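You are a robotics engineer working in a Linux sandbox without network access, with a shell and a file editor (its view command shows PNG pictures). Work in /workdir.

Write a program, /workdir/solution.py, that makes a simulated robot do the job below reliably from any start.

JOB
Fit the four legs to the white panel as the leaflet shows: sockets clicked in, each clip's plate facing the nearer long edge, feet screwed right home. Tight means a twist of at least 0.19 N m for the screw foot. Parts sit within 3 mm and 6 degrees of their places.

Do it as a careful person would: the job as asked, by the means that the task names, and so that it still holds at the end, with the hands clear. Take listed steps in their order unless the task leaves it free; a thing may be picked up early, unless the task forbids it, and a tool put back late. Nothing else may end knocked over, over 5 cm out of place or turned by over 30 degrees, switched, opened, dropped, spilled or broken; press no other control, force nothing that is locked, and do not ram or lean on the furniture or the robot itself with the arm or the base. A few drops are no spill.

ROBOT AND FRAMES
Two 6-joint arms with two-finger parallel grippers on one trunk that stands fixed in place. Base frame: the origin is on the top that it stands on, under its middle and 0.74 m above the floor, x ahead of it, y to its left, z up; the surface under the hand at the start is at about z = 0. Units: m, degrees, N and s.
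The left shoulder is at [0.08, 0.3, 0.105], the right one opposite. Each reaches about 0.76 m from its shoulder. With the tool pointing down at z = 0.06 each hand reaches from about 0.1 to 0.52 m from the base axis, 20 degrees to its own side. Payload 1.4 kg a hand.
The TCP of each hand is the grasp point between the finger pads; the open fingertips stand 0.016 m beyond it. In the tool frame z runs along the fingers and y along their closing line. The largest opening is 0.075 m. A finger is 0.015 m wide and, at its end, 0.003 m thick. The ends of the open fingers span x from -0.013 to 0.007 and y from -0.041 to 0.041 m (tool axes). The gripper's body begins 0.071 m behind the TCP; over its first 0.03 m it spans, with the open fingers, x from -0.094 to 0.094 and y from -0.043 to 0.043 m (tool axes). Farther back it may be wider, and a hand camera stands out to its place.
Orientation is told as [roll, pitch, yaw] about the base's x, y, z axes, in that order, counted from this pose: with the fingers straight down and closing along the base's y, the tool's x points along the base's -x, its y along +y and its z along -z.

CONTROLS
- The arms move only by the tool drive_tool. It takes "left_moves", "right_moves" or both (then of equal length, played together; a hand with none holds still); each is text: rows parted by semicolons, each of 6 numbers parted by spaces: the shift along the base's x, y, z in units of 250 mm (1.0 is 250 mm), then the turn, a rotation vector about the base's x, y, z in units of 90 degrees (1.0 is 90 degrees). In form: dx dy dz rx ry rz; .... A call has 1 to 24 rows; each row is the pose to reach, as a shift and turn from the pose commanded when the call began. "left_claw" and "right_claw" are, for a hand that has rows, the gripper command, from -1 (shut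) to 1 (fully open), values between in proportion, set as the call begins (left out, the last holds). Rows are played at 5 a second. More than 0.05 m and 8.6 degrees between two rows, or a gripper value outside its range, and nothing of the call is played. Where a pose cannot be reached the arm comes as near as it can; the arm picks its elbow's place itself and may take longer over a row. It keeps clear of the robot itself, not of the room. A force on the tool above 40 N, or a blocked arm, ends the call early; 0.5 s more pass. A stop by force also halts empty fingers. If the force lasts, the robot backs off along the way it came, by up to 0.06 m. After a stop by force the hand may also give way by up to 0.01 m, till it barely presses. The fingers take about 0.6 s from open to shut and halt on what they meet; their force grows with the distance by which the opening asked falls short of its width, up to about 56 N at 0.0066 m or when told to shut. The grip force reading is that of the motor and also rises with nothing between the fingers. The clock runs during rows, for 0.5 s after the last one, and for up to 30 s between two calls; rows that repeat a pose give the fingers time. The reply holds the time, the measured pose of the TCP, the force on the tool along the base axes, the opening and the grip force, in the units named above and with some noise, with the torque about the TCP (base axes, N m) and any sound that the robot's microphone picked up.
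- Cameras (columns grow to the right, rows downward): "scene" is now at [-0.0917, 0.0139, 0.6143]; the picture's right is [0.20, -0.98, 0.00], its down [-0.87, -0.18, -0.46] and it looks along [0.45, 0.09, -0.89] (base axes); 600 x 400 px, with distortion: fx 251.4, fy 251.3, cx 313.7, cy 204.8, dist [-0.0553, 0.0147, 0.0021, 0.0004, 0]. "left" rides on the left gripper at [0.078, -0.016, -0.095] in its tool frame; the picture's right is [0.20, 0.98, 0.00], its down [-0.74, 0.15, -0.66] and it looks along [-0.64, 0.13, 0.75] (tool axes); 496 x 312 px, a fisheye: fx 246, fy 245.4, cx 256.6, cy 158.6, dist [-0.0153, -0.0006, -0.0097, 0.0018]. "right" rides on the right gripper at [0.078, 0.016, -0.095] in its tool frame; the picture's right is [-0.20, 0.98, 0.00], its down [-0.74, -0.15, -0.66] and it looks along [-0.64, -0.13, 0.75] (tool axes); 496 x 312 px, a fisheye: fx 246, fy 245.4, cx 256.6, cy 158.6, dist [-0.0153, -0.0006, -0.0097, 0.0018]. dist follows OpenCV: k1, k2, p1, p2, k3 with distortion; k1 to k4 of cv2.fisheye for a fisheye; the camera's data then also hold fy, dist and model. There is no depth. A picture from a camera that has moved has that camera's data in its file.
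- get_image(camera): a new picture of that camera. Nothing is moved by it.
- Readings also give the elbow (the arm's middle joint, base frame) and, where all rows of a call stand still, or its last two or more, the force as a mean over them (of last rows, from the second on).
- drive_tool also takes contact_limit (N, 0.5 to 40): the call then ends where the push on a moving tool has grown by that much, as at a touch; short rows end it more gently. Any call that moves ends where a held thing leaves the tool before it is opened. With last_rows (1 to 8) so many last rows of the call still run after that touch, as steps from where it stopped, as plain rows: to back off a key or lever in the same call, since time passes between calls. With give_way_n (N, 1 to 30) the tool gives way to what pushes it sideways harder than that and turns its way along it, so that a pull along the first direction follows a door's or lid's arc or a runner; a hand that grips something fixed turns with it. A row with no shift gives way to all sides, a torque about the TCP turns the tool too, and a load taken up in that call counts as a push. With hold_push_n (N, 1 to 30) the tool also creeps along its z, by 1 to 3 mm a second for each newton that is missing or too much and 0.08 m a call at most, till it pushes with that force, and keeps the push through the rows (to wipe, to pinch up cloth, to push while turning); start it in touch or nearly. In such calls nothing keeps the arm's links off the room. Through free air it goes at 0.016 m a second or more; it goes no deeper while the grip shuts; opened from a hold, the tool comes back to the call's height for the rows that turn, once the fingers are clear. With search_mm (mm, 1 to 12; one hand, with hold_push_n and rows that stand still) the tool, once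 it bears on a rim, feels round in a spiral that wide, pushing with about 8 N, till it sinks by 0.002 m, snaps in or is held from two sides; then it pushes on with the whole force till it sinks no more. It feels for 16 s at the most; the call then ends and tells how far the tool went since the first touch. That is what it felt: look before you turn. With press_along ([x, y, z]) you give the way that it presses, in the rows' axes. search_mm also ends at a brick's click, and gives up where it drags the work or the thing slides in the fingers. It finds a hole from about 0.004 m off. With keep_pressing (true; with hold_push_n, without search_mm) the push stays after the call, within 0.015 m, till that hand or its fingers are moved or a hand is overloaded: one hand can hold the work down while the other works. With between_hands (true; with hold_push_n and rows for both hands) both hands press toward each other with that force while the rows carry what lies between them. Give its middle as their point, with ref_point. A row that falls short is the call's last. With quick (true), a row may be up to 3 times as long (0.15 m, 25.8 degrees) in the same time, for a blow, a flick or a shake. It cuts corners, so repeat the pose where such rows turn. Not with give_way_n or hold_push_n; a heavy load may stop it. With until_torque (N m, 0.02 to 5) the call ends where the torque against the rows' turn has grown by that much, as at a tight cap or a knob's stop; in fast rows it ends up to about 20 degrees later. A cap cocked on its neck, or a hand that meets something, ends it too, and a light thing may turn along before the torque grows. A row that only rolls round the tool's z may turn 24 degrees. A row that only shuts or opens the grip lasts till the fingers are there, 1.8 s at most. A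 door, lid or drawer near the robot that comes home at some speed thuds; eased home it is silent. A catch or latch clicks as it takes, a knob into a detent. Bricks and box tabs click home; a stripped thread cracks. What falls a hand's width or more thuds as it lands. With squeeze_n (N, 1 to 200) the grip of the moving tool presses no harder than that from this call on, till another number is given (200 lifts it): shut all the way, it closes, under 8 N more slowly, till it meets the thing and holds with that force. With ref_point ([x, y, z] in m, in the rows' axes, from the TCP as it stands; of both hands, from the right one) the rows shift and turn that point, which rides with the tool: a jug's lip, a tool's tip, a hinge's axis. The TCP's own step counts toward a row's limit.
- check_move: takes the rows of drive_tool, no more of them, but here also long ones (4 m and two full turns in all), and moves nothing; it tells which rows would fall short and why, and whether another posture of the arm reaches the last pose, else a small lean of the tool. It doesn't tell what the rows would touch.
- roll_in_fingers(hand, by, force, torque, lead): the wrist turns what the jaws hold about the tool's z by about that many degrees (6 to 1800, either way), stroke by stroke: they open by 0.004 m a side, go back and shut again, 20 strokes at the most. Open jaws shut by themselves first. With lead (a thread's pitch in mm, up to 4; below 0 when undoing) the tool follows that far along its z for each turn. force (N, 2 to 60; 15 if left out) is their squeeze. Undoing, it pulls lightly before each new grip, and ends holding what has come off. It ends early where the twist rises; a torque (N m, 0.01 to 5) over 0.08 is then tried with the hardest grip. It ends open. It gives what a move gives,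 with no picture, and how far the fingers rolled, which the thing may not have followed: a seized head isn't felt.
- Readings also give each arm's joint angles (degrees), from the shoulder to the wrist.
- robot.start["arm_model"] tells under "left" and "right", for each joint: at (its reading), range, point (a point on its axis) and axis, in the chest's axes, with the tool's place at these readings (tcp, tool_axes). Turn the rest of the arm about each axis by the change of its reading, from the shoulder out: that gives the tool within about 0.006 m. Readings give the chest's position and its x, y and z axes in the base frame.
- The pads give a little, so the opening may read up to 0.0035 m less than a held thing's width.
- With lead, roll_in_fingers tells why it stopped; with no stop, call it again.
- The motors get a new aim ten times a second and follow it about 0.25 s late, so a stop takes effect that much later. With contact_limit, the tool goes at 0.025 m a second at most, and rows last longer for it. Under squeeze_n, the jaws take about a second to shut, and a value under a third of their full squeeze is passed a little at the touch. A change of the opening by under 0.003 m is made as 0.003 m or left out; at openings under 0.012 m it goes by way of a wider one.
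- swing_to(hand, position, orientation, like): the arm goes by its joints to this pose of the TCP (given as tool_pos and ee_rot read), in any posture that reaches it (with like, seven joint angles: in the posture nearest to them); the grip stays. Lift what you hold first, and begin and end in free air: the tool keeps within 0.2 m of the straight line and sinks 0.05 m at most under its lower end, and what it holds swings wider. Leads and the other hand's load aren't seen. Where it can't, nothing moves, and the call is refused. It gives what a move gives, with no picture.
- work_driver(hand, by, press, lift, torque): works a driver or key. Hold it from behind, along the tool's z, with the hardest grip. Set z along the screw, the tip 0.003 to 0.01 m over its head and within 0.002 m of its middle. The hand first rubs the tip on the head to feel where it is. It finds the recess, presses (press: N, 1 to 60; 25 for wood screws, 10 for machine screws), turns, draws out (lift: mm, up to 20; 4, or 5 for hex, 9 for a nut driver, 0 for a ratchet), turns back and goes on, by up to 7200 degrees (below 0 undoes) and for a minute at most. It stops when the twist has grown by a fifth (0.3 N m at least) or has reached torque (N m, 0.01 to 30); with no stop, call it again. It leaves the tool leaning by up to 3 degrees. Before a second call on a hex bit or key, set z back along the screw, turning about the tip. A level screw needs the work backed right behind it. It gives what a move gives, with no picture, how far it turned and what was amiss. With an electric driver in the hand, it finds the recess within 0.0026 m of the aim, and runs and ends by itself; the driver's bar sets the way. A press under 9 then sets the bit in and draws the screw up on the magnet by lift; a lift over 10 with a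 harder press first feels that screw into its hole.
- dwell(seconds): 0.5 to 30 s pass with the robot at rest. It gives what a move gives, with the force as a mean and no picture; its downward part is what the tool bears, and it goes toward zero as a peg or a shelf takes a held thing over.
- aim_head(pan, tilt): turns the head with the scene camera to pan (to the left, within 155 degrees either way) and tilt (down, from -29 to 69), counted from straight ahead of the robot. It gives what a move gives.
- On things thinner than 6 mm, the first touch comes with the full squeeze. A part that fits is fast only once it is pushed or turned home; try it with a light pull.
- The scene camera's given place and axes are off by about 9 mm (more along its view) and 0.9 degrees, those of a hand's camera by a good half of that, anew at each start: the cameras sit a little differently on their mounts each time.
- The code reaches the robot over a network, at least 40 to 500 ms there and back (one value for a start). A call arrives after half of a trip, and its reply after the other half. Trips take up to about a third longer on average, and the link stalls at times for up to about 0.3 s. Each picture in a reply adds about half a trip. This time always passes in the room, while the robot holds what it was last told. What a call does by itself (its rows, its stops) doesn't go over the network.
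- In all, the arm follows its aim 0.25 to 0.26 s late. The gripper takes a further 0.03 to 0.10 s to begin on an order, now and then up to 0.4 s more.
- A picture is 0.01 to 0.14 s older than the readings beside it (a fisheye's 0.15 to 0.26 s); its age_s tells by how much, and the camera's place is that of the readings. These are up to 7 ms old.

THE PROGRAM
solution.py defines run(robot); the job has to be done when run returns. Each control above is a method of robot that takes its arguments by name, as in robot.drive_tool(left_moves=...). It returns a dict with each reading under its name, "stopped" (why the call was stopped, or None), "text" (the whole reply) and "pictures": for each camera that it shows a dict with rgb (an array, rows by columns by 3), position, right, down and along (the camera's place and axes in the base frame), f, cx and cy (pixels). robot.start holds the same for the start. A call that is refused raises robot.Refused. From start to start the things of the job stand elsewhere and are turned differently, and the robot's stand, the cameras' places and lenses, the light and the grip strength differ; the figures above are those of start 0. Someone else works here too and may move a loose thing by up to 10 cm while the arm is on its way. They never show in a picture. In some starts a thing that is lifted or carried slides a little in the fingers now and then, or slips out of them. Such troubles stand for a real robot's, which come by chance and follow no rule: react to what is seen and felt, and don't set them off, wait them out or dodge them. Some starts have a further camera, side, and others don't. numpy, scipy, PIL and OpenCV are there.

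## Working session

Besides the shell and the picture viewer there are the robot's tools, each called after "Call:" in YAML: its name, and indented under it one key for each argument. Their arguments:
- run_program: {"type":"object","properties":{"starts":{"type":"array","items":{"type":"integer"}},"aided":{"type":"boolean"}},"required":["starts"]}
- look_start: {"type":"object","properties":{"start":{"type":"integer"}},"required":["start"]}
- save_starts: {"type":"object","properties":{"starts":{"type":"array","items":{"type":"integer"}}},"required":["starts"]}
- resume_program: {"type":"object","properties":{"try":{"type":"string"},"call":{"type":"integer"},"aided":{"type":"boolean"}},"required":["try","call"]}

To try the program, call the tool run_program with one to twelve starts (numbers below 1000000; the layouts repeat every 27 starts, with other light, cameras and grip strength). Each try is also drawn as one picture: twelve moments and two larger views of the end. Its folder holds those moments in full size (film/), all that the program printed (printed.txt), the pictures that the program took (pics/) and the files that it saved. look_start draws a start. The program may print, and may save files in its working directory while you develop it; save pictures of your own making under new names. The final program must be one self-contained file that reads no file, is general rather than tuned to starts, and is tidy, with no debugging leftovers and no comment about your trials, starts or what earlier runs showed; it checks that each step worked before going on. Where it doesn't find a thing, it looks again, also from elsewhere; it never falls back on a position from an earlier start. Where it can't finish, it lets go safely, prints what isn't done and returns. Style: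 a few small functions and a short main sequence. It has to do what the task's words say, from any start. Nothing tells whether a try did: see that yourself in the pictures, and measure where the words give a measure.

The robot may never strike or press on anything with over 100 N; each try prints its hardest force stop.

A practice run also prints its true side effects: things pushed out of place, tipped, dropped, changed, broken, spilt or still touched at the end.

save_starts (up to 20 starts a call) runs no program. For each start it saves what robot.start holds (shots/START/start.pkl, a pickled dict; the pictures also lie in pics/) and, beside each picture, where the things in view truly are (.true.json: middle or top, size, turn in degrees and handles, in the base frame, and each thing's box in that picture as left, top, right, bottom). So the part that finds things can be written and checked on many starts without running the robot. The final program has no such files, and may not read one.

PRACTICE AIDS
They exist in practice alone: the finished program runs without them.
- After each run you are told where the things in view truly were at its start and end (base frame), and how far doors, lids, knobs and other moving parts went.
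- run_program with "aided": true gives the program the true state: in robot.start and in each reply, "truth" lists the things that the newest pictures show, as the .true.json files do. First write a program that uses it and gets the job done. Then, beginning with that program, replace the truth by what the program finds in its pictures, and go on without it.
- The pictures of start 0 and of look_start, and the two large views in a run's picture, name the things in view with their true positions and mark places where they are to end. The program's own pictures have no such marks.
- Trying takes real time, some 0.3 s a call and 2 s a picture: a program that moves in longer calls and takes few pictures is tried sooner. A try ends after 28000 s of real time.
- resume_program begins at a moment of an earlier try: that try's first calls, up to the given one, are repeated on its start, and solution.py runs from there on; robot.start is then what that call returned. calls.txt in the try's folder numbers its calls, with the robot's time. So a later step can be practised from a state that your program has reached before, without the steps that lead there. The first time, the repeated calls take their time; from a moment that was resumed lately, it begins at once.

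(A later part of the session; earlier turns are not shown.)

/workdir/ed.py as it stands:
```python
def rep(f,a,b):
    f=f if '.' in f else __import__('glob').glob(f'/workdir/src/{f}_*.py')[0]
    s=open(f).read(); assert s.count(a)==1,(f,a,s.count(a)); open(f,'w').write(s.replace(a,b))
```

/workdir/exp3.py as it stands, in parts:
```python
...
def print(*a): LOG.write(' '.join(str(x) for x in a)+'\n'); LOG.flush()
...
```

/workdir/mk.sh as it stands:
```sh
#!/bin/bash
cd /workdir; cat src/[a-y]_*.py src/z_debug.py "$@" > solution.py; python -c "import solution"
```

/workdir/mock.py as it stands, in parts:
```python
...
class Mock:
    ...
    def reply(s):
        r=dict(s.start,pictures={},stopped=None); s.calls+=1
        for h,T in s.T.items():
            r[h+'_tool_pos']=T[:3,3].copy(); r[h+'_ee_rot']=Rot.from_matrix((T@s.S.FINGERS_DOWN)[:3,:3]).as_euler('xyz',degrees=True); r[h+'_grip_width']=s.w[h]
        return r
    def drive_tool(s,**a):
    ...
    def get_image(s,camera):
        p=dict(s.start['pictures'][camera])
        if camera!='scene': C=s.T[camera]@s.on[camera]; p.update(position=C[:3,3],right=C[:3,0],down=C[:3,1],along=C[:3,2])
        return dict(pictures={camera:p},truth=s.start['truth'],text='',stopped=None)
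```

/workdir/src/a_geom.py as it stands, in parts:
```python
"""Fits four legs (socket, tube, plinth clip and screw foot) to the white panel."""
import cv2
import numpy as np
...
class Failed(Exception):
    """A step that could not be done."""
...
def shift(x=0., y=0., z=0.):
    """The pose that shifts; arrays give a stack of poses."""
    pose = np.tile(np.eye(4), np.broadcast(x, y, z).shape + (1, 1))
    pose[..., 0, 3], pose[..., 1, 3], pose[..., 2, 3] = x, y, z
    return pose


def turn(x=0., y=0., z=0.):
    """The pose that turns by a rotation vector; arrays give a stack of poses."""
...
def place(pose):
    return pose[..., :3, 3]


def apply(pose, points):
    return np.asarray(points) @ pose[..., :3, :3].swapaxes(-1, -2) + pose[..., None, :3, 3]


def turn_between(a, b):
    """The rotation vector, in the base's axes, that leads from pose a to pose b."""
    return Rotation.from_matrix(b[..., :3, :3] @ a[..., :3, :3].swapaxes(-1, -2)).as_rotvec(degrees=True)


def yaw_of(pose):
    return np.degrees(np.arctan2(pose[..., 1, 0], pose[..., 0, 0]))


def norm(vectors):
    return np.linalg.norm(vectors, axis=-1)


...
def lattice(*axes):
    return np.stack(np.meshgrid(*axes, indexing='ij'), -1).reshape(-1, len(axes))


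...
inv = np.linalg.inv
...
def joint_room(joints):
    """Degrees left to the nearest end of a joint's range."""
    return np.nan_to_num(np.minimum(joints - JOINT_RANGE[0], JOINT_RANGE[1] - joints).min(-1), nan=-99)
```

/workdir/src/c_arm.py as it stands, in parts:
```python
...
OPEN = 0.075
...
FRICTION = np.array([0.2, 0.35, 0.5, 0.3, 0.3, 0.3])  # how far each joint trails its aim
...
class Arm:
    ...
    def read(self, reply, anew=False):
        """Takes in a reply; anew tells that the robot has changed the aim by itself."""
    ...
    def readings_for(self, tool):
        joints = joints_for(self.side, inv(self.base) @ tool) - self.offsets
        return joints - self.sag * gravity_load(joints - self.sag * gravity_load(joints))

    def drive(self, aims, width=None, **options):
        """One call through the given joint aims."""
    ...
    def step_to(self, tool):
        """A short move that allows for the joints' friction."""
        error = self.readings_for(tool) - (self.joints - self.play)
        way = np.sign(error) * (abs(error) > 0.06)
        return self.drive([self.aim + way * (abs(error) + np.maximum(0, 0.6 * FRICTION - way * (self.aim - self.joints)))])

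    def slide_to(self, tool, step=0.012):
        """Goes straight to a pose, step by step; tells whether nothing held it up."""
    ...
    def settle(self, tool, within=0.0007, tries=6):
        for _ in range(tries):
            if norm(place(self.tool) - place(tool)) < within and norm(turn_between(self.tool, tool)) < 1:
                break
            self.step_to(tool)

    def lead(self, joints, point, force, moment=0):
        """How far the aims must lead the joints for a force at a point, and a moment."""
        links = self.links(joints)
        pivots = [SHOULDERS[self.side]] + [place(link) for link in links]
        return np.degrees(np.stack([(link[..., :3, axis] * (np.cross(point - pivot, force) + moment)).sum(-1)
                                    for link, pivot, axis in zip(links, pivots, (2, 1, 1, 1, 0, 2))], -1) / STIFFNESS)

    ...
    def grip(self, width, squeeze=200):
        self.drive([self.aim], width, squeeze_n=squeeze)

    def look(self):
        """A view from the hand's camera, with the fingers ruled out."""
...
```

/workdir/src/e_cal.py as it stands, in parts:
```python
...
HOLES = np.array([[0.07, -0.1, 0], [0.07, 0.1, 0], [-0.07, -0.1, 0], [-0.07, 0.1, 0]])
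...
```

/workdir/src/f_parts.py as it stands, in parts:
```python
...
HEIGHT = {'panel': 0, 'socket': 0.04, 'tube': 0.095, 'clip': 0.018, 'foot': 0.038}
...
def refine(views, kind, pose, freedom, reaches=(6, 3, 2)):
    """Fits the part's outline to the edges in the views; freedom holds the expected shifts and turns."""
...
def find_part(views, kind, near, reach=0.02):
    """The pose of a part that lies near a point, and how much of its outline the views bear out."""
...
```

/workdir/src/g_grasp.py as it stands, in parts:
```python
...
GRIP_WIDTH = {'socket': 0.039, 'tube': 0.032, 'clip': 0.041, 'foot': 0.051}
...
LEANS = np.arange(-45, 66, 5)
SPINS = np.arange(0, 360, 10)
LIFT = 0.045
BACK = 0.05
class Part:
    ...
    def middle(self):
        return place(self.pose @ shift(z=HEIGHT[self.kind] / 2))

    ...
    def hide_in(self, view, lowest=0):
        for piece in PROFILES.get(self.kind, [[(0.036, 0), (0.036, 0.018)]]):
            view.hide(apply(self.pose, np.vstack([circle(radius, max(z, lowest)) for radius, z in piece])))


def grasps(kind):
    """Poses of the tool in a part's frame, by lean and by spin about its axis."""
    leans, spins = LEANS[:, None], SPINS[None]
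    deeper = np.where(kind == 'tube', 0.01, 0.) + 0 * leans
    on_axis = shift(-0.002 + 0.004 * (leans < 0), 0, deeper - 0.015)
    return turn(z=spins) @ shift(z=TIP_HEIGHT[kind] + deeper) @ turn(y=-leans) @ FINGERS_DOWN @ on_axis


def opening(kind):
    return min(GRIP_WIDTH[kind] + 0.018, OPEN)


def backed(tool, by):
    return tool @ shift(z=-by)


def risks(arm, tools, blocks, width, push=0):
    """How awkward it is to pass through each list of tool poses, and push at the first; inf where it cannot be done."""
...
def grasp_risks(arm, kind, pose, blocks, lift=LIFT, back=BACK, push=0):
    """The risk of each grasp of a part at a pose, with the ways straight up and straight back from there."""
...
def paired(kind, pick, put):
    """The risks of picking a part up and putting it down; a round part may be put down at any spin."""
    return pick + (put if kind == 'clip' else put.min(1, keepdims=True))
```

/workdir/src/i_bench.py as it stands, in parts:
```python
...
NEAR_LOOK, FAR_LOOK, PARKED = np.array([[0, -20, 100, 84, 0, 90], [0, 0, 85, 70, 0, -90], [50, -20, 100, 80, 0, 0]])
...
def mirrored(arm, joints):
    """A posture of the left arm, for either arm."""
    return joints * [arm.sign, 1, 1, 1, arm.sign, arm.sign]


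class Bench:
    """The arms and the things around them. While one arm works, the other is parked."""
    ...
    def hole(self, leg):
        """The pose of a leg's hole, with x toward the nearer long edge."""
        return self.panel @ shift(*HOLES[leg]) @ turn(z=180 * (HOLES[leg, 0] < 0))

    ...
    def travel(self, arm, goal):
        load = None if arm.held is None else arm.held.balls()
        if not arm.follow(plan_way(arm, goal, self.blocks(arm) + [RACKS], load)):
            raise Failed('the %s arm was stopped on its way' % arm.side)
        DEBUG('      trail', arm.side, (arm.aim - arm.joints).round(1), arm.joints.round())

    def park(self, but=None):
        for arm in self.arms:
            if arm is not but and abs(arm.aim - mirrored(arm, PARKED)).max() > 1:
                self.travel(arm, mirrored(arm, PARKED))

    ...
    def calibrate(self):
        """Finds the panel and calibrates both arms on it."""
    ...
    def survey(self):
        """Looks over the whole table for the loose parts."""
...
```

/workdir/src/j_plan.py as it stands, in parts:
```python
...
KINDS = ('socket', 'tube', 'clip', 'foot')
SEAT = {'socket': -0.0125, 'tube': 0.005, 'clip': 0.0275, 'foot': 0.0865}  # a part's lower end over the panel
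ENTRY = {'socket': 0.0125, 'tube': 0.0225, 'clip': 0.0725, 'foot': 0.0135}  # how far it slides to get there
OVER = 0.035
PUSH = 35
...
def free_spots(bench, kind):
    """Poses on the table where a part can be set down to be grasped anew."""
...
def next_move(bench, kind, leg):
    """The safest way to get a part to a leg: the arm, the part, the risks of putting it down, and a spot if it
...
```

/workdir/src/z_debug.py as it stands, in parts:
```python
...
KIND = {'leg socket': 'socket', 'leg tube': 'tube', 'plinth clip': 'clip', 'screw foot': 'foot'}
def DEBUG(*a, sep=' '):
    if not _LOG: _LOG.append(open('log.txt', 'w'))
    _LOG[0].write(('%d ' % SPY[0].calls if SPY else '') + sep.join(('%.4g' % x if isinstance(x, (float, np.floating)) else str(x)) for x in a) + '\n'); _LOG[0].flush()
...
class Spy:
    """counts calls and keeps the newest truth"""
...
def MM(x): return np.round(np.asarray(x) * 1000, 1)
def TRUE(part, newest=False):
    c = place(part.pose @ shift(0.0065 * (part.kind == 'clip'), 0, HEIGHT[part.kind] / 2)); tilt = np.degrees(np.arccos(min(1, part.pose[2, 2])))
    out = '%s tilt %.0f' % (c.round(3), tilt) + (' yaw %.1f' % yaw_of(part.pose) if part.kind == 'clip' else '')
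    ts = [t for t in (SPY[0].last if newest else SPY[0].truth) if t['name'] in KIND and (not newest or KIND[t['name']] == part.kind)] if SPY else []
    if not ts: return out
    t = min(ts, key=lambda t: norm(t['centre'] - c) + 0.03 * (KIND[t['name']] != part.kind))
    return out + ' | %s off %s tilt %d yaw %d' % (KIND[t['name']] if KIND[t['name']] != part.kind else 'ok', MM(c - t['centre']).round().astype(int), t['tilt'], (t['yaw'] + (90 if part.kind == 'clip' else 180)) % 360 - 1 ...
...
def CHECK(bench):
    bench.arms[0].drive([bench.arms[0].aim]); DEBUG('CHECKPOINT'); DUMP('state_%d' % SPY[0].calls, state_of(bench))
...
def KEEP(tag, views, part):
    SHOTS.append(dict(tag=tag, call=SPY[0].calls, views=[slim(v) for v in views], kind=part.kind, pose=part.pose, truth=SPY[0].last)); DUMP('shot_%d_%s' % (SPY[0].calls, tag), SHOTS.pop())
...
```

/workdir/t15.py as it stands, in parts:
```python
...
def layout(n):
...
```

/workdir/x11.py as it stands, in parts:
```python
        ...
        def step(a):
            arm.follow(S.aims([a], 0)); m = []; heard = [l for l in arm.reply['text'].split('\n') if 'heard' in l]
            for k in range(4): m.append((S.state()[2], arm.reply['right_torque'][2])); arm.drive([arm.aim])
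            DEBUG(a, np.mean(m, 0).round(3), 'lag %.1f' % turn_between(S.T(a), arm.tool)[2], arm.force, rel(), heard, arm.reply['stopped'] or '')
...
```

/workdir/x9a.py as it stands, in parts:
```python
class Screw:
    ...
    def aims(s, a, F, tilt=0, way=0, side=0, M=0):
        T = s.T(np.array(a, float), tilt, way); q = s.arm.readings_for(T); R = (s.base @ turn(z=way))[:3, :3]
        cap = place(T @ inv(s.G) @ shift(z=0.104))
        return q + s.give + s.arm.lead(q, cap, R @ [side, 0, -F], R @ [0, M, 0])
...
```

```bash
cd /workdir; cat > e1.py <<'E'
from ed import rep
rep('c','''        self.joints = self.aim = self.held = None
''','''        self.joints = self.aim = self.held = None
        self.clicks = 0
''')
rep('c','''        self.force, self.torque = (np.array(reply[self.side + name]) for name in ('_wrist_force', '_torque'))
        return reply
''','''        self.force, self.torque = (np.array(reply[self.side + name]) for name in ('_wrist_force', '_torque'))
        heard = ' '.join(line for line in reply['text'].splitlines() if line.startswith('heard'))
        self.clicks += ('snap' in heard) - ('pop' in heard)
        return reply
''')
rep('c','''        """One call through the given joint aims."""
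''','''        """One call through the given joint aims; tells whether it got to the end."""
''')
rep('c','''        return self.read(self.robot.drive_tool(**options))

    def follow(self, path, step=0.04, **options):
        """Goes through a list of joint angles; tells whether it got to the end."""
        corners = np.vstack([self.aim, path])
''','''        reply = self.read(self.robot.drive_tool(**options))
        if 'out of reach' in reply['text']:  # the robot's aim is then unknown, until a swing to where it stands
            self.read(self.robot.swing_to(hand=self.side, position=list(reply[self.side + '_tool_pos']),
                                          orientation=list(reply[self.side + '_ee_rot'])), anew=True)
            return False
        return not reply['stopped']

    def follow(self, path, step=0.04):
        """Goes through a list of joint angles; tells whether it got to the end."""
        corners = np.vstack([self.aim, path])
        if joint_room(corners[1:]).min() < -0.5:
            raise Failed('a pose is out of the %s arm\\'s reach' % self.side)
''')
rep('c','''        if not np.isfinite(poses).all():
            raise Failed('a pose is out of the %s arm\\'s reach' % self.side)
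''','')
rep('c','''        for first in range(0, len(aims), 24):
            if self.drive(aims[first:first + 24], **options)['stopped']:
                return False
        return True
''','''        return all(self.drive(aims[first:first + 24]) for first in range(0, len(aims), 24))
''')
rep('c','''        return self.drive([self.aim + way * (abs(error) + np.maximum(0, 0.6 * FRICTION - way * (self.aim - self.joints)))])
''','''        return self.follow([self.aim + way * (abs(error) + np.maximum(0, 0.6 * FRICTION - way * (self.aim - self.joints)))])
''')
rep('c',"if self.step_to(pose)['stopped'] or","if not self.step_to(pose) or")
rep('c','''        """Presses the held part down from where it stands; gives the reply's text."""
        aim = self.joints + self.lead(self.joints, place(self.tool @ self.held.pose), [0, 0, -force])
        return self.drive([*np.linspace(self.aim, aim, 4)[1:], aim])['text']
''','''        """Presses the held part down from where it stands."""
        return self.follow([self.joints + self.lead(self.joints, place(self.tool @ self.held.pose), [0, 0, -force])], 0.008)
''')
rep('i','''        DEBUG('      trail', arm.side, (arm.aim - arm.joints).round(1), arm.joints.round())
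''','')
rep('z',"            if r['stopped'] or heard: DEBUG(","            heard += [l[:150] for l in r['text'].split('\\n') if 'out of reach' in l]\n            if r['stopped'] or heard: DEBUG(")
E
python e1.py
cat > src/k_carry.py <<'E'
# ---------------------------------------------------------------- picking up and putting down

def best_grasp(bench, arm, part, put, stay):
    """The tool's pose for a grasp that also suits putting the part down; stay favours the hand's present turn."""
    tools = (part.pose @ grasps(part.kind)).reshape(-1, 4, 4)
    risk = paired(part.kind, grasp_risks(arm, part.kind, part.pose, bench.blocks(arm, part)), put).ravel()
    risk += stay * norm(turn_between(arm.tool, tools))
    if risk.min() == np.inf:
        raise Failed('a %s cannot be grasped' % part.kind)
    DEBUG('  grasp lean', LEANS[risk.argmin() // len(SPINS)], 'risk', risk.min(), arm.readings_for(tools[risk.argmin()]).round())
    return tools[risk.argmin()]


def home_in(bench, arm, part, put):
    """Nears a part in stages, finding it anew at each; gives the tool's pose for the grasp."""
    tool, views = best_grasp(bench, arm, part, put, 0), []
    for back in BACK, 0.04, 0.03:
        bench.travel(arm, arm.readings_for(backed(tool, back)))
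        views.append(arm.look())
        pose, score = find_part(views, part.kind, part.middle, 0.005 if views[1:] else 0.02)
        DEBUG('  look', score, TRUE(Part(part.kind, pose), True))
        if score < 0.35:
            KEEP('lost', views, part)
            raise Failed('a %s is no longer where it was' % part.kind)
        part.pose = pose
        tool = best_grasp(bench, arm, part, put, 0.05 * len(views))
    KEEP('pick', views, part)
    return tool


def holds(arm, kind):
    return abs(arm.width - GRIP_WIDTH[kind]) < 0.004


def pick(bench, arm, part, put):
    bench.park(but=arm)
    arm.grip(opening(part.kind))
    tool = home_in(bench, arm, part, put)
    if not (arm.slide_to(backed(tool, 0.03)) and arm.slide_to(tool, 0.01)):
        raise Failed('the fingers met something at a %s' % part.kind)
    arm.settle(tool, 0.001)
    before = MM(place(arm.tool) - place(tool))  # DEBUG
    arm.grip(0, 25 if part.kind == 'clip' else 200)
    DEBUG('  shut', before, MM(place(arm.tool) - place(tool)), MM(arm.width))
    if not holds(arm, part.kind):
        raise Failed('the fingers missed a %s' % part.kind)
    bench.loose.remove(part)
    arm.held = Part(part.kind, inv(arm.tool) @ part.pose)
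    arm.held.pose[1, 3] -= arm.held.middle[1]
    arm.slide_to(shift(z=LIFT) @ arm.tool, 0.016)
    look_at_load(arm)


def look_at_load(arm):
    """Finds how the held part sits in the fingers; gives the view with that part ruled out."""
    kind, view = arm.held.kind, arm.look()
    if not holds(arm, kind):
        raise Failed('a %s slipped from the fingers' % kind)
    view.over_wood = False
    pose, score = refine([view], kind, view.tool @ arm.held.pose, [0.0025] * 3 + [2, 2, 2 * (kind == 'clip')])
    DEBUG('  load', score, MM(place(inv(view.tool) @ pose) - place(arm.held.pose)), turn_between(arm.held.pose, inv(view.tool) @ pose).round(1), MM(arm.width), TRUE(Part(kind, pose), True))
    KEEP('load', [view], Part(kind, view.tool @ arm.held.pose))
    arm.held.pose = inv(view.tool) @ pose
    Part(kind, pose).hide_in(view)
    return view


def carry_over(bench, arm, target, height, push=0):
    """Carries the held part to a height over a pose; gives that pose, spun as suits the arm best."""
    kind = arm.held.kind
    poses = target @ turn(z=SPINS[:1] if kind == 'clip' else SPINS)
    tools = poses @ inv(arm.held.pose)
    risk = risks(arm, [tools, shift(z=height) @ tools], bench.blocks(arm), opening(kind), push)
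    goal = arm.readings_for(shift(z=height) @ tools[risk.argmin()])
    DEBUG('  carry risk', risk.min(), goal.round())
    if joint_room(goal) < 0 or risk.min() == np.inf and kind != 'clip':
        raise Failed('a %s cannot be put down as it is held' % kind)
    bench.travel(arm, goal)
    return poses[risk.argmin()]


def let_go(arm, lift):
    """Opens the fingers and lifts the hand; gives the part as it was left."""
    arm.push(0)
    part = Part(arm.held.kind, arm.tool @ arm.held.pose)
    arm.grip(opening(part.kind))
    arm.held, tool = None, arm.tool
    arm.slide_to(shift(z=0.012) @ tool, 0.007)
    arm.slide_to(shift(z=lift) @ tool, 0.02)
    return part


def set_down(bench, arm, spot):
    spot = carry_over(bench, arm, spot, LIFT)
    look_at_load(arm)
    tool = spot @ inv(arm.held.pose)
    if arm.slide_to(shift(z=0.008) @ tool):
        arm.slide_to(shift(z=-0.004) @ tool, 0.003)
    DEBUG('  down', MM(place(arm.tool) - place(tool)), arm.force)
    bench.loose.append(let_go(arm, LIFT))


E
cat > src/l_fit.py <<'E'
# ---------------------------------------------------------------- fitting a part

UNDER = {'tube': 'socket', 'clip': 'tube', 'foot': 'tube'}
CAPTURE = {'socket': 0.0012, 'tube': 0.0013, 'clip': 0.0007, 'foot': 0.0016}  # how far off a part still goes in
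CLIP_LEAD = 5  # screwing the foot home turns the clip back by about so many degrees


def find_fitted(views, parts, kind, freedom, yaws=(0,)):
    """Refines the pose of one of a leg's parts, with those that hide it ruled out."""
    views = [copy.copy(view) for view in views]
    for view in views:
        view.free, view.over_wood = view.free.copy(), False
        for other in parts.values():
            if other.kind != kind and (other.kind, kind) not in (('socket', 'clip'), ('tube', 'foot')):
                other.hide_in(view, 0.025 * (kind == 'clip' and other.kind == 'tube'))
    return max((refine(views, kind, parts[kind].pose @ turn(z=yaw), freedom) for yaw in yaws), key=lambda fit: fit[1])


def mouth_shift(bench, view, kind, leg):
    """How far from its expected place the view shows what the part goes into."""
    if kind == 'socket':
        expected, mouth = bench.panel, HOLES[leg]
        pose, score = refine([view], 'panel', expected, [0.002] * 3 + [0.4] * 3)
    else:
        expected, mouth = bench.hole(leg) @ shift(z=SEAT[UNDER[kind]]), [0, 0, HEIGHT[UNDER[kind]]]
        pose, score = find_fitted([view], bench.legs[leg], UNDER[kind], [0.0015] * 3 + [0.5, 0.5, 0])
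        DEBUG('  under', TRUE(Part(UNDER[kind], pose), True))
    DEBUG('  mouth', score, MM((apply(pose, [mouth]) - apply(expected, [mouth]))[0]))
    return (apply(pose, [mouth]) - apply(expected, [mouth]))[0] * (score > 0.25)


def held_end(arm):
    return place(arm.tool @ arm.held.pose)


def click_in(arm, mouth):
    """Presses the socket down harder and harder, unless it stands on the rim; tells whether it clicked home."""
    clicks = arm.clicks
    for force in 10, 18, 24, 30, PUSH, PUSH + 3:
        pushed = arm.push(force)
        DEBUG('    push', force, MM(held_end(arm) - mouth), arm.force)
        if arm.clicks > clicks or not pushed or force > 10 and held_end(arm)[2] > mouth[2] - 0.002:
            break
    arm.push(force / 2)
    arm.push(3)
    return arm.clicks > clicks


def feel_in(arm, seat):
    """Lowers the held part past the mouth. Where it lands on the rim, it is tried at the spot that is then the
    likeliest. Gives the seat as it was felt."""
    kind, spots = arm.held.kind, lattice(*[np.linspace(-0.006, 0.006, 41)] * 2, [0])
    odds, hover = (1 + (norm(spots) / 0.002) ** 2) ** -2, 0.005
    mouth = shift(z=ENTRY[kind]) @ seat
    for hop in range(1, 31):
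        tool = shift(*spots[ndimage.gaussian_filter(odds.reshape(41, 41), 2.5).argmax()]) @ mouth @ inv(arm.held.pose)
        arm.slide_to(shift(z=hover) @ tool, 0.008)
        arm.settle(shift(z=hover) @ tool, 0.0006, 3)
        went = arm.slide_to(shift(z=-0.005 if kind == 'socket' else -0.01) @ tool, 0.003)
        if kind == 'socket':
            went = click_in(arm, place(mouth))
        landed = held_end(arm) - place(mouth)
        DEBUG('   hop', MM(place(tool @ arm.held.pose) - place(mouth))[:2], went, MM(landed), arm.force)
        if went:
            return shift(*landed[:2]) @ seat
        odds *= 1 - 0.9 * np.exp(-(norm((spots - landed)[:, :2]) / CAPTURE[kind]) ** 4)
        hover = np.clip(landed[2] + 0.0035, 0.002, 0.012)
        arm.push(0)
        if hop % 5 == 0 or not holds(arm, kind):
            arm.slide_to(shift(z=0.015) @ tool)
            look_at_load(arm)
    raise Failed('a %s does not go into its place' % kind)


def fit(bench, arm, leg):
    """Puts the held part onto a leg, and checks that it stays there."""
    kind = arm.held.kind
    seat = bench.hole(leg) @ shift(z=SEAT[kind]) @ turn(z=CLIP_LEAD)
    seat = carry_over(bench, arm, seat, ENTRY[kind] + OVER, PUSH * (kind == 'socket'))
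    arm.slide_to(shift(z=ENTRY[kind] + 0.02) @ seat @ inv(arm.held.pose))
    view = look_at_load(arm)
    tool = feel_in(arm, shift(*mouth_shift(bench, view, kind, leg)) @ seat) @ inv(arm.held.pose)
    if kind != 'socket':
        arm.slide_to(shift(z=0.003) @ tool, 0.008)
        arm.slide_to(shift(z=-0.003) @ tool, 0.003)
    DEBUG('  seated', MM(place(arm.tool) - place(tool)), arm.force)
    if place(arm.tool)[2] - place(tool)[2] > 0.005:
        raise Failed('a %s sticks on the way to its place' % kind)
    let_go(arm, ENTRY[kind] + OVER)
    parts = bench.legs[leg]
    parts[kind] = Part(kind, seat)
    view = arm.look()
    pose, score = find_fitted([view], parts, kind, [0.0015] * 3 + [1, 1, 5 * (kind == 'clip')])
    DEBUG('  fitted', score, MM(place(pose) - place(seat)), turn_between(seat, pose).round(1), TRUE(Part(kind, pose), True))
    KEEP('fitted%d' % leg, [view], parts[kind])


def add_part(bench, kind, leg):
    """Gets a part to a leg, by way of a spot between the arms where one grasp will not do."""
    for _ in range(3):
        arm, part, put, spot = next_move(bench, kind, leg)
        pick(bench, arm, part, put)
        if spot is None:
            return fit(bench, arm, leg)
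        set_down(bench, arm, spot)
    raise Failed('no %s can be got to its place' % kind)


E
cat > src/m_screw.py <<'E'
# ---------------------------------------------------------------- screwing a foot home

HOME = 0.0775  # the lower end of a foot that is home, over the panel
THREAD = 1150  # degrees that run a foot down, with some to spare
TIGHT = 0.19


class Twister:
    """A hand at a leg's foot. The tube stands loose in its socket, and only friction keeps it from turning along:
    pressing down is enough to run the foot in, and for the last twist the tube is also wedged over to one side."""

    def __init__(self, bench, leg):
        self.hole, self.parts, self.give = bench.hole(leg), bench.legs[leg], 0
        entry = np.searchsorted(LEANS, np.maximum(LEANS, 15))  # an upright hand cannot rise far near the shoulder
        choices = []
        for arm in bench.arms:
            blocks = bench.blocks(arm, self.parts['foot'])
            entering, turning, wedging = (grasp_risks(arm, 'foot', self.foot(0, tilt), blocks, lift, 0, push)
                                          for tilt, lift, push in ((0, 0.035, 0), (0, 0, 18), (7, 0, PUSH)))
            for half in 3, 4, 5, 6:
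                risk = np.max([entering[entry], ndimage.maximum_filter1d(turning, 2 * half + 1, mode='wrap'),
                               ndimage.maximum_filter1d(wedging, 5, mode='wrap')], 0) + 24 / half
                choices.append((risk.min(), arm, 10 * half, *np.unravel_index(risk.argmin(), risk.shape)))
        risk, self.arm, self.half, lean, spin = min(choices, key=lambda choice: choice[0])
        if risk == np.inf:
            raise Failed('a foot cannot be turned')
        self.grasp = grasps('foot')[lean, spin]
        self.above = shift(z=0.035) @ self.foot(0) @ grasps('foot')[entry[lean], spin]
        DEBUG('screw leg', leg, 'risk', risk - 240 / self.half, self.arm.side, 'half', self.half, 'lean', LEANS[lean], self.arm.readings_for(self.foot(0) @ self.grasp).round())

    def foot(self, angles, tilt=0):
        """The foot's pose with the tube tipped over its lower edge, toward the clip's plate."""
        edge = shift(0.016 * np.sign(tilt), 0, SEAT['tube'])
        return self.hole @ edge @ turn(y=tilt) @ inv(edge) @ shift(z=HOME - 0.0015) @ turn(z=angles)

    def go(self, start, end, push=0, tilt=0, step=0.04):
        """Turns the hand about the leg, pressing on the foot."""
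        feet = self.foot(np.linspace(start, end, 2 + int(abs(end - start) / 10))[1:], tilt)
        joints, wedge = self.arm.readings_for(feet @ self.grasp), np.sign(tilt) * max(abs(tilt) - 4, 0) / 2
        force, moment = [[3 * wedge ** 0.0 * (wedge > 0), 0, -push], [0, 0.2 * (wedge > 0) + 0.2 * wedge, 0]] @ self.hole[:3, :3].T
        if not self.arm.follow(joints + self.give + self.arm.lead(joints, place(feet @ shift(z=0.031)), force, moment), step):
            raise Failed('the hand was stopped while it turned a foot')

    def twist(self):
        """The twist that the hand feels about the foot."""
        cap = place(self.arm.tool @ inv(self.grasp) @ shift(z=0.031))
        return (self.arm.torque + np.cross(place(self.arm.tool) - cap, self.arm.force))[2]

    def stroke(self, angles, push, tilt=0):
        """Grips the foot and turns it through some angles; gives the twist at each after the first."""
        arm, start, end = self.arm, angles[0], angles[-1]
        self.go(self.angle, start)
        arm.settle(self.foot(start) @ self.grasp, 0.0015, 2)
        arm.grip(0)
        if not holds(arm, 'foot'):
            raise Failed('the fingers missed a foot')
        self.go(start, start, 0.8 * push if tilt else push, step=0.015)
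        if tilt:
            self.give = arm.joints - arm.readings_for(self.foot(start) @ self.grasp)
            self.go(start, start, push, tilt, 0.005)
        twists = []
        for before, after in zip(angles, angles[1:]):
            self.go(before, after, push, tilt)
            twists.append(self.twist())
        DEBUG('   stroke', start, end, push, tilt, np.round(twists, 2), arm.force, MM(place(arm.tool) - place(self.foot(end, tilt) @ self.grasp)), LEG(self))
        if tilt:
            self.go(end, end, 0.9 * push, step=0.01)
        self.give, self.angle = 0, end
        self.go(end, end, 2, step=0.015)
        arm.grip(opening('foot'))
        return twists

    def clip_yaw(self):
        """How far the clip's plate faces askew, as seen from both sides; nan where it is not to be seen."""
        views = []
        for angle in sorted([-self.half, self.half], key=lambda angle: abs(angle - self.angle)):
            self.go(self.angle, angle)
            self.angle = angle
            views.append(self.arm.look())
        pose, score = find_fitted(views, self.parts, 'clip', [0.0015] * 3 + [1, 1, 6], range(-24, 17, 8))
        DEBUG('  clip', score, yaw_of(inv(self.hole) @ pose), MM(place(pose) - place(self.parts['clip'].pose)), LEG(self))
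        KEEP('clip', views, Part('clip', pose))
        return yaw_of(inv(self.hole) @ pose) if score > 0.3 else np.nan


def screw_home(bench, leg):
    """Runs a foot down, tightens it, and turns the clip back to face the edge."""
    hand = Twister(bench, leg)
    arm, half = hand.arm, hand.half
    bench.park(but=arm)
    arm.grip(opening('foot'))
    bench.travel(arm, arm.readings_for(hand.above))
    if not arm.slide_to(hand.foot(0) @ hand.grasp):
        raise Failed('the fingers met something at a foot')
    hand.angle = 0
    idle = np.median([hand.stroke([half, 0, -half], 18) for _ in range(0, THREAD, 2 * half - 7)])
    hand.parts['foot'].pose = hand.hole @ shift(z=HOME)
    hand.clip_yaw()  # DEBUG
    for tilt in 6, 6.5, 7, 8:
        twist = np.mean(hand.stroke(np.linspace(22, -22, 7), PUSH, tilt)[-3:]) - idle
        DEBUG('  twist', twist, 'idle', idle)
        if twist > TIGHT + 0.02:
            break
    for _ in range(4):
        yaw = hand.clip_yaw()
        if not abs(yaw) > 2.5:
            break
        hand.stroke([0.6 * yaw, -0.6 * yaw], 10, -4.5)
    hand.go(hand.angle, 0)
    arm.slide_to(hand.above)


E
cat > src/y_main.py <<'E'
# ---------------------------------------------------------------- the job

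def free_hands(bench):
    """After a mishap: lifts the hands, and sets down what they hold."""
    for arm in bench.arms:
        if arm.held and holds(arm, arm.held.kind):
            arm.push(0)
            arm.slide_to(shift(z=max(0, 0.15 - held_end(arm)[2]) * (held_end(arm)[2] < 0.13)) @ arm.tool)
            set_down(bench, arm, free_spots(bench, arm.held.kind)[0])
        elif abs(arm.aim - mirrored(arm, PARKED)).max() > 1:
            arm.follow([arm.joints], 0.01)
            arm.grip(min(arm.width + 0.018, OPEN) if arm.width < 0.048 else OPEN)
            arm.held = None
            arm.slide_to(shift(z=0.03) @ arm.tool)


def attempt(bench, step, *what):
    """Does a step; where it goes wrong, the table is looked over and it is begun anew."""
    for tries_left in 3, 2, 1, 0:
        try:
            return step(bench, *what)
        except Failed as trouble:
            DEBUG('FAILED', trouble)
            if not tries_left:
                raise
            free_hands(bench)
            bench.survey()


def run(robot):
    bench = Bench(Spy(robot))
    bench.calibrate()
    bench.survey()
    CHECK(bench)
    work(bench)


def work(bench):
    for kind in KINDS:
        for leg in range(4):
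            if kind not in bench.legs[leg]:
                attempt(bench, add_part, kind, leg)
                CHECK(bench)
            if kind == 'foot' and bench.legs[leg]['foot'].pose[2, 3] > 0.1:
                attempt(bench, screw_home, leg)
                CHECK(bench)
    bench.park()


E
sed -i 's/^import cv2$/import copy\n\nimport cv2/' src/a_geom.py
cat >> src/z_debug.py <<'E'
def LEG(hand):
    out = {}
    for t in SPY[0].last:
        if t['name'] in KIND and norm((t['centre'] - place(hand.hole))[:2]) < 0.03: out[KIND[t['name']]] = t
    s = ' '.join('%s %.0f/%d' % (k[0], (t['yaw'] + 270 * (k == 'clip') - yaw_of(hand.hole) * (k == 'clip') + 180) % 360 - 180, t['tilt']) for k, t in sorted(out.items()))
    if 'foot' in out and 'tube' in out: s += ' z %.3f rel %d' % (out['foot']['centre'][2], (out['foot']['yaw'] - out['tube']['yaw']) % 360)
    return s
E
./mk.sh; grep -n "truth" src/z_debug.py | head -3; grep -n "def true_of" -A8 x7a.py x*.py | head -14;  grep -n "def snap" -A8 x7a.py | head
```

```text
12:    """counts calls and keeps the newest truth"""
13:    def __init__(s, robot): s.r = robot; s.start = robot.start; s.Refused = robot.Refused; s.truth = []; s.last = []; s.calls = 0; s.pics = 0; s.note(robot.start); SPY[:] = [s]
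15:        for t in r.get('truth') or []:
x5.py:14:def true_of(robot, kind, near):
x5.py-15-    c = [t for t in robot.last if KIND.get(t['name']) == kind]
x5.py-16-    t = min(c, key=lambda t: norm(np.array(t['centre']) - near)) if c else None
x5.py-17-    return t and (t['centre'], t['tilt'], t['yaw'])
x5.py-18-def xpick(arm, kind, near, blocks, lean, squeeze=200):
x5.py-19-    pose = shift(*near) @ shift(z=-HEIGHT[kind] / 2); views = []
x5.py-20-    if kind == 'clip': pose = pose @ turn(z=arm.yaw_hint - 90)
x5.py-21-    for k in range(2):
x5.py-22-        risk = grasp_risks(arm, kind, pose, blocks, 0.05) + abs(LEANS - lean)[:, None] * 0.3
```

```bash
cd /workdir; cat > e1.py <<'E'
from ed import rep
rep('m','''        joints, wedge = self.arm.readings_for(feet @ self.grasp), np.sign(tilt) * max(abs(tilt) - 4, 0) / 2
        force, moment = [[3 * wedge ** 0.0 * (wedge > 0), 0, -push], [0, 0.2 * (wedge > 0) + 0.2 * wedge, 0]] @ self.hole[:3, :3].T
''','''        joints = self.arm.readings_for(feet @ self.grasp)
        force, moment = [[3 * (tilt > 0), 0, -push], [0, max(0.1 * tilt - 0.2, 0), 0]] @ self.hole[:3, :3].T
''')
rep('m',"MM(place(arm.tool) - place(self.foot(end, tilt) @ self.grasp)), LEG(self))","MM(place(arm.tool) - place(self.foot(end, tilt) @ self.grasp)), LEG(self, True) if tilt else '')")
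rep('z',"def LEG(hand):\n","def LEG(hand, snap=False):\n    if snap and SPY[0].last: SPY[0].get_image(camera=hand.arm.side)\n")
E
python e1.py; ./mk.sh; cat > t34.py <<'E'
from t15 import *
import mock
b0=layout(4); m=mock.Mock(S,4); b=Bench(Spy(m)); b.panel=b0.panel; b.fixed=b0.fixed; b.loose=[]
S.DEBUG=lambda *a,**k: print(*a); S.holds=lambda a,k: True; S.DUMP=lambda *a:None
for leg in range(4): b.legs[leg]={k:Part(k,b.hole(leg)@shift(z=SEAT[k])) for k in KINDS}
for arm in b.arms: arm.follow([arm.joints + [0, -15, 15, -10, 0, 0]])
c=m.calls; screw_home(b,3); print(m.calls-c); screw_home(b,2)
E
python t34.py 2>&1 | cut -c1-200 | head -40
```

```text
screw leg 3 risk 2.1479322983599234 left half 60 lean 0 [  5. -16. 116.  80.  -0. -15.]
   stroke 60 -60 18 0 [-0.02 -0.02] [0.2 0.3 0.7] [  5.7  -7.6 -17.9] 
   stroke 60 -60 18 0 [-0.02 -0.02] [0.2 0.3 0.7] [  5.7  -7.6 -17.9] 
   stroke 60 -60 18 0 [-0.02 -0.02] [0.2 0.3 0.7] [  5.7  -7.6 -17.9] 
   stroke 60 -60 18 0 [-0.02 -0.02] [0.2 0.3 0.7] [  5.7  -7.6 -17.9] 
   stroke 60 -60 18 0 [-0.02 -0.02] [0.2 0.3 0.7] [  5.7  -7.6 -17.9] 
   stroke 60 -60 18 0 [-0.02 -0.02] [0.2 0.3 0.7] [  5.7  -7.6 -17.9] 
   stroke 60 -60 18 0 [-0.02 -0.02] [0.2 0.3 0.7] [  5.7  -7.6 -17.9] 
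   stroke 60 -60 18 0 [-0.02 -0.02] [0.2 0.3 0.7] [  5.7  -7.6 -17.9] 
   stroke 60 -60 18 0 [-0.02 -0.02] [0.2 0.3 0.7] [  5.7  -7.6 -17.9] 
   stroke 60 -60 18 0 [-0.02 -0.02] [0.2 0.3 0.7] [  5.7  -7.6 -17.9] 
   stroke 60 -60 18 0 [-0.02 -0.02] [0.2 0.3 0.7] [  5.7  -7.6 -17.9] 
  clip 0.09168286482864321 -1.3108152464013294 [ 0.4 -1.  -1.7] 
   stroke 22.0 -22.0 35 6 [-0.02 -0.02 -0.02 -0.02 -0.02 -0.02] [0.2 0.3 0.7] [ -8.8  11.3 -54.7] 
  twist 0.00029556857885016524 idle -0.019428185383129543
   stroke 22.0 -22.0 35 6.5 [-0.02 -0.02 -0.02 -0.02 -0.02 -0.02] [0.2 0.3 0.7] [ -9.3  11.3 -54.5] 
  twist 0.0002715035156215205 idle -0.019428185383129543
   stroke 22.0 -22.0 35 7 [-0.02 -0.02 -0.02 -0.02 -0.02 -0.02] [0.2 0.3 0.7] [ -9.8  11.3 -54.3] 
  twist 0.0002473593566692245 idle -0.019428185383129543
   stroke 22.0 -22.0 35 8 [-0.02 -0.02 -0.02 -0.02 -0.02 -0.02] [0.2 0.3 0.7] [-10.7  11.3 -53.9] 
  twist 0.00019888379914216256 idle -0.019428185383129543
  clip 0.07492185276703335 3.287314906882245 [-0.2  0.6 -0.2] 
149
screw leg 2 risk 0.8867761948570507 left half 60 lean 10 [-52.  -4. 105.  69.  -0.  -2.]
   stroke 60 -60 18 0 [-0.02 -0.02] [0.2 0.3 0.7] [ -9.5   8.7 -25.6] 
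   stroke 60 -60 18 0 [-0.02 -0.02] [0.2 0.3 0.7] [ -9.5   8.7 -25.6] 
   stroke 60 -60 18 0 [-0.02 -0.02] [0.2 0.3 0.7] [ -9.5   8.7 -25.6] 
   stroke 60 -60 18 0 [-0.02 -0.02] [0.2 0.3 0.7] [ -9.5   8.7 -25.6] 
   stroke 60 -60 18 0 [-0.02 -0.02] [0.2 0.3 0.7] [ -9.5   8.7 -25.6] 
   stroke 60 -60 18 0 [-0.02 -0.02] [0.2 0.3 0.7] [ -9.5   8.7 -25.6] 
   stroke 60 -60 18 0 [-0.02 -0.02] [0.2 0.3 0.7] [ -9.5   8.7 -25.6] 
   stroke 60 -60 18 0 [-0.02 -0.02] [0.2 0.3 0.7] [ -9.5   8.7 -25.6] 
   stroke 60 -60 18 0 [-0.02 -0.02] [0.2 0.3 0.7] [ -9.5   8.7 -25.6] 
   stroke 60 -60 18 0 [-0.02 -0.02] [0.2 0.3 0.7] [ -9.5   8.7 -25.6] 
   stroke 60 -60 18 0 [-0.02 -0.02] [0.2 0.3 0.7] [ -9.5   8.7 -25.6] 
  clip 0.08158312192789585 10.955957623768283 [ 0.3  1.6 -0.6] 
   stroke 22.0 -22.0 35 6 [-0.02 -0.02 -0.02 -0.02 -0.02 -0.02] [0.2 0.3 0.7] [-47.8  55.2 -74.5] 
  twist 0.0009525839214595162 idle -0.019680091156463138
   stroke 22.0 -22.0 35 6.5 [-0.02 -0.02 -0.02 -0.02 -0.02 -0.02] [0.2 0.3 0.7] [-47.4  55.6 -74.6] 
  twist 0.0009167772006046376 idle -0.019680091156463138
```

```bash
cd /workdir; cat > e1.py <<'E'
from ed import rep
rep('z',"            s.calls += 1; r =","            if s.calls > 3600: raise RuntimeError('too many calls')\n            s.calls += 1; r =")
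E
python e1.py; ./mk.sh
```

```text
(no output)
```

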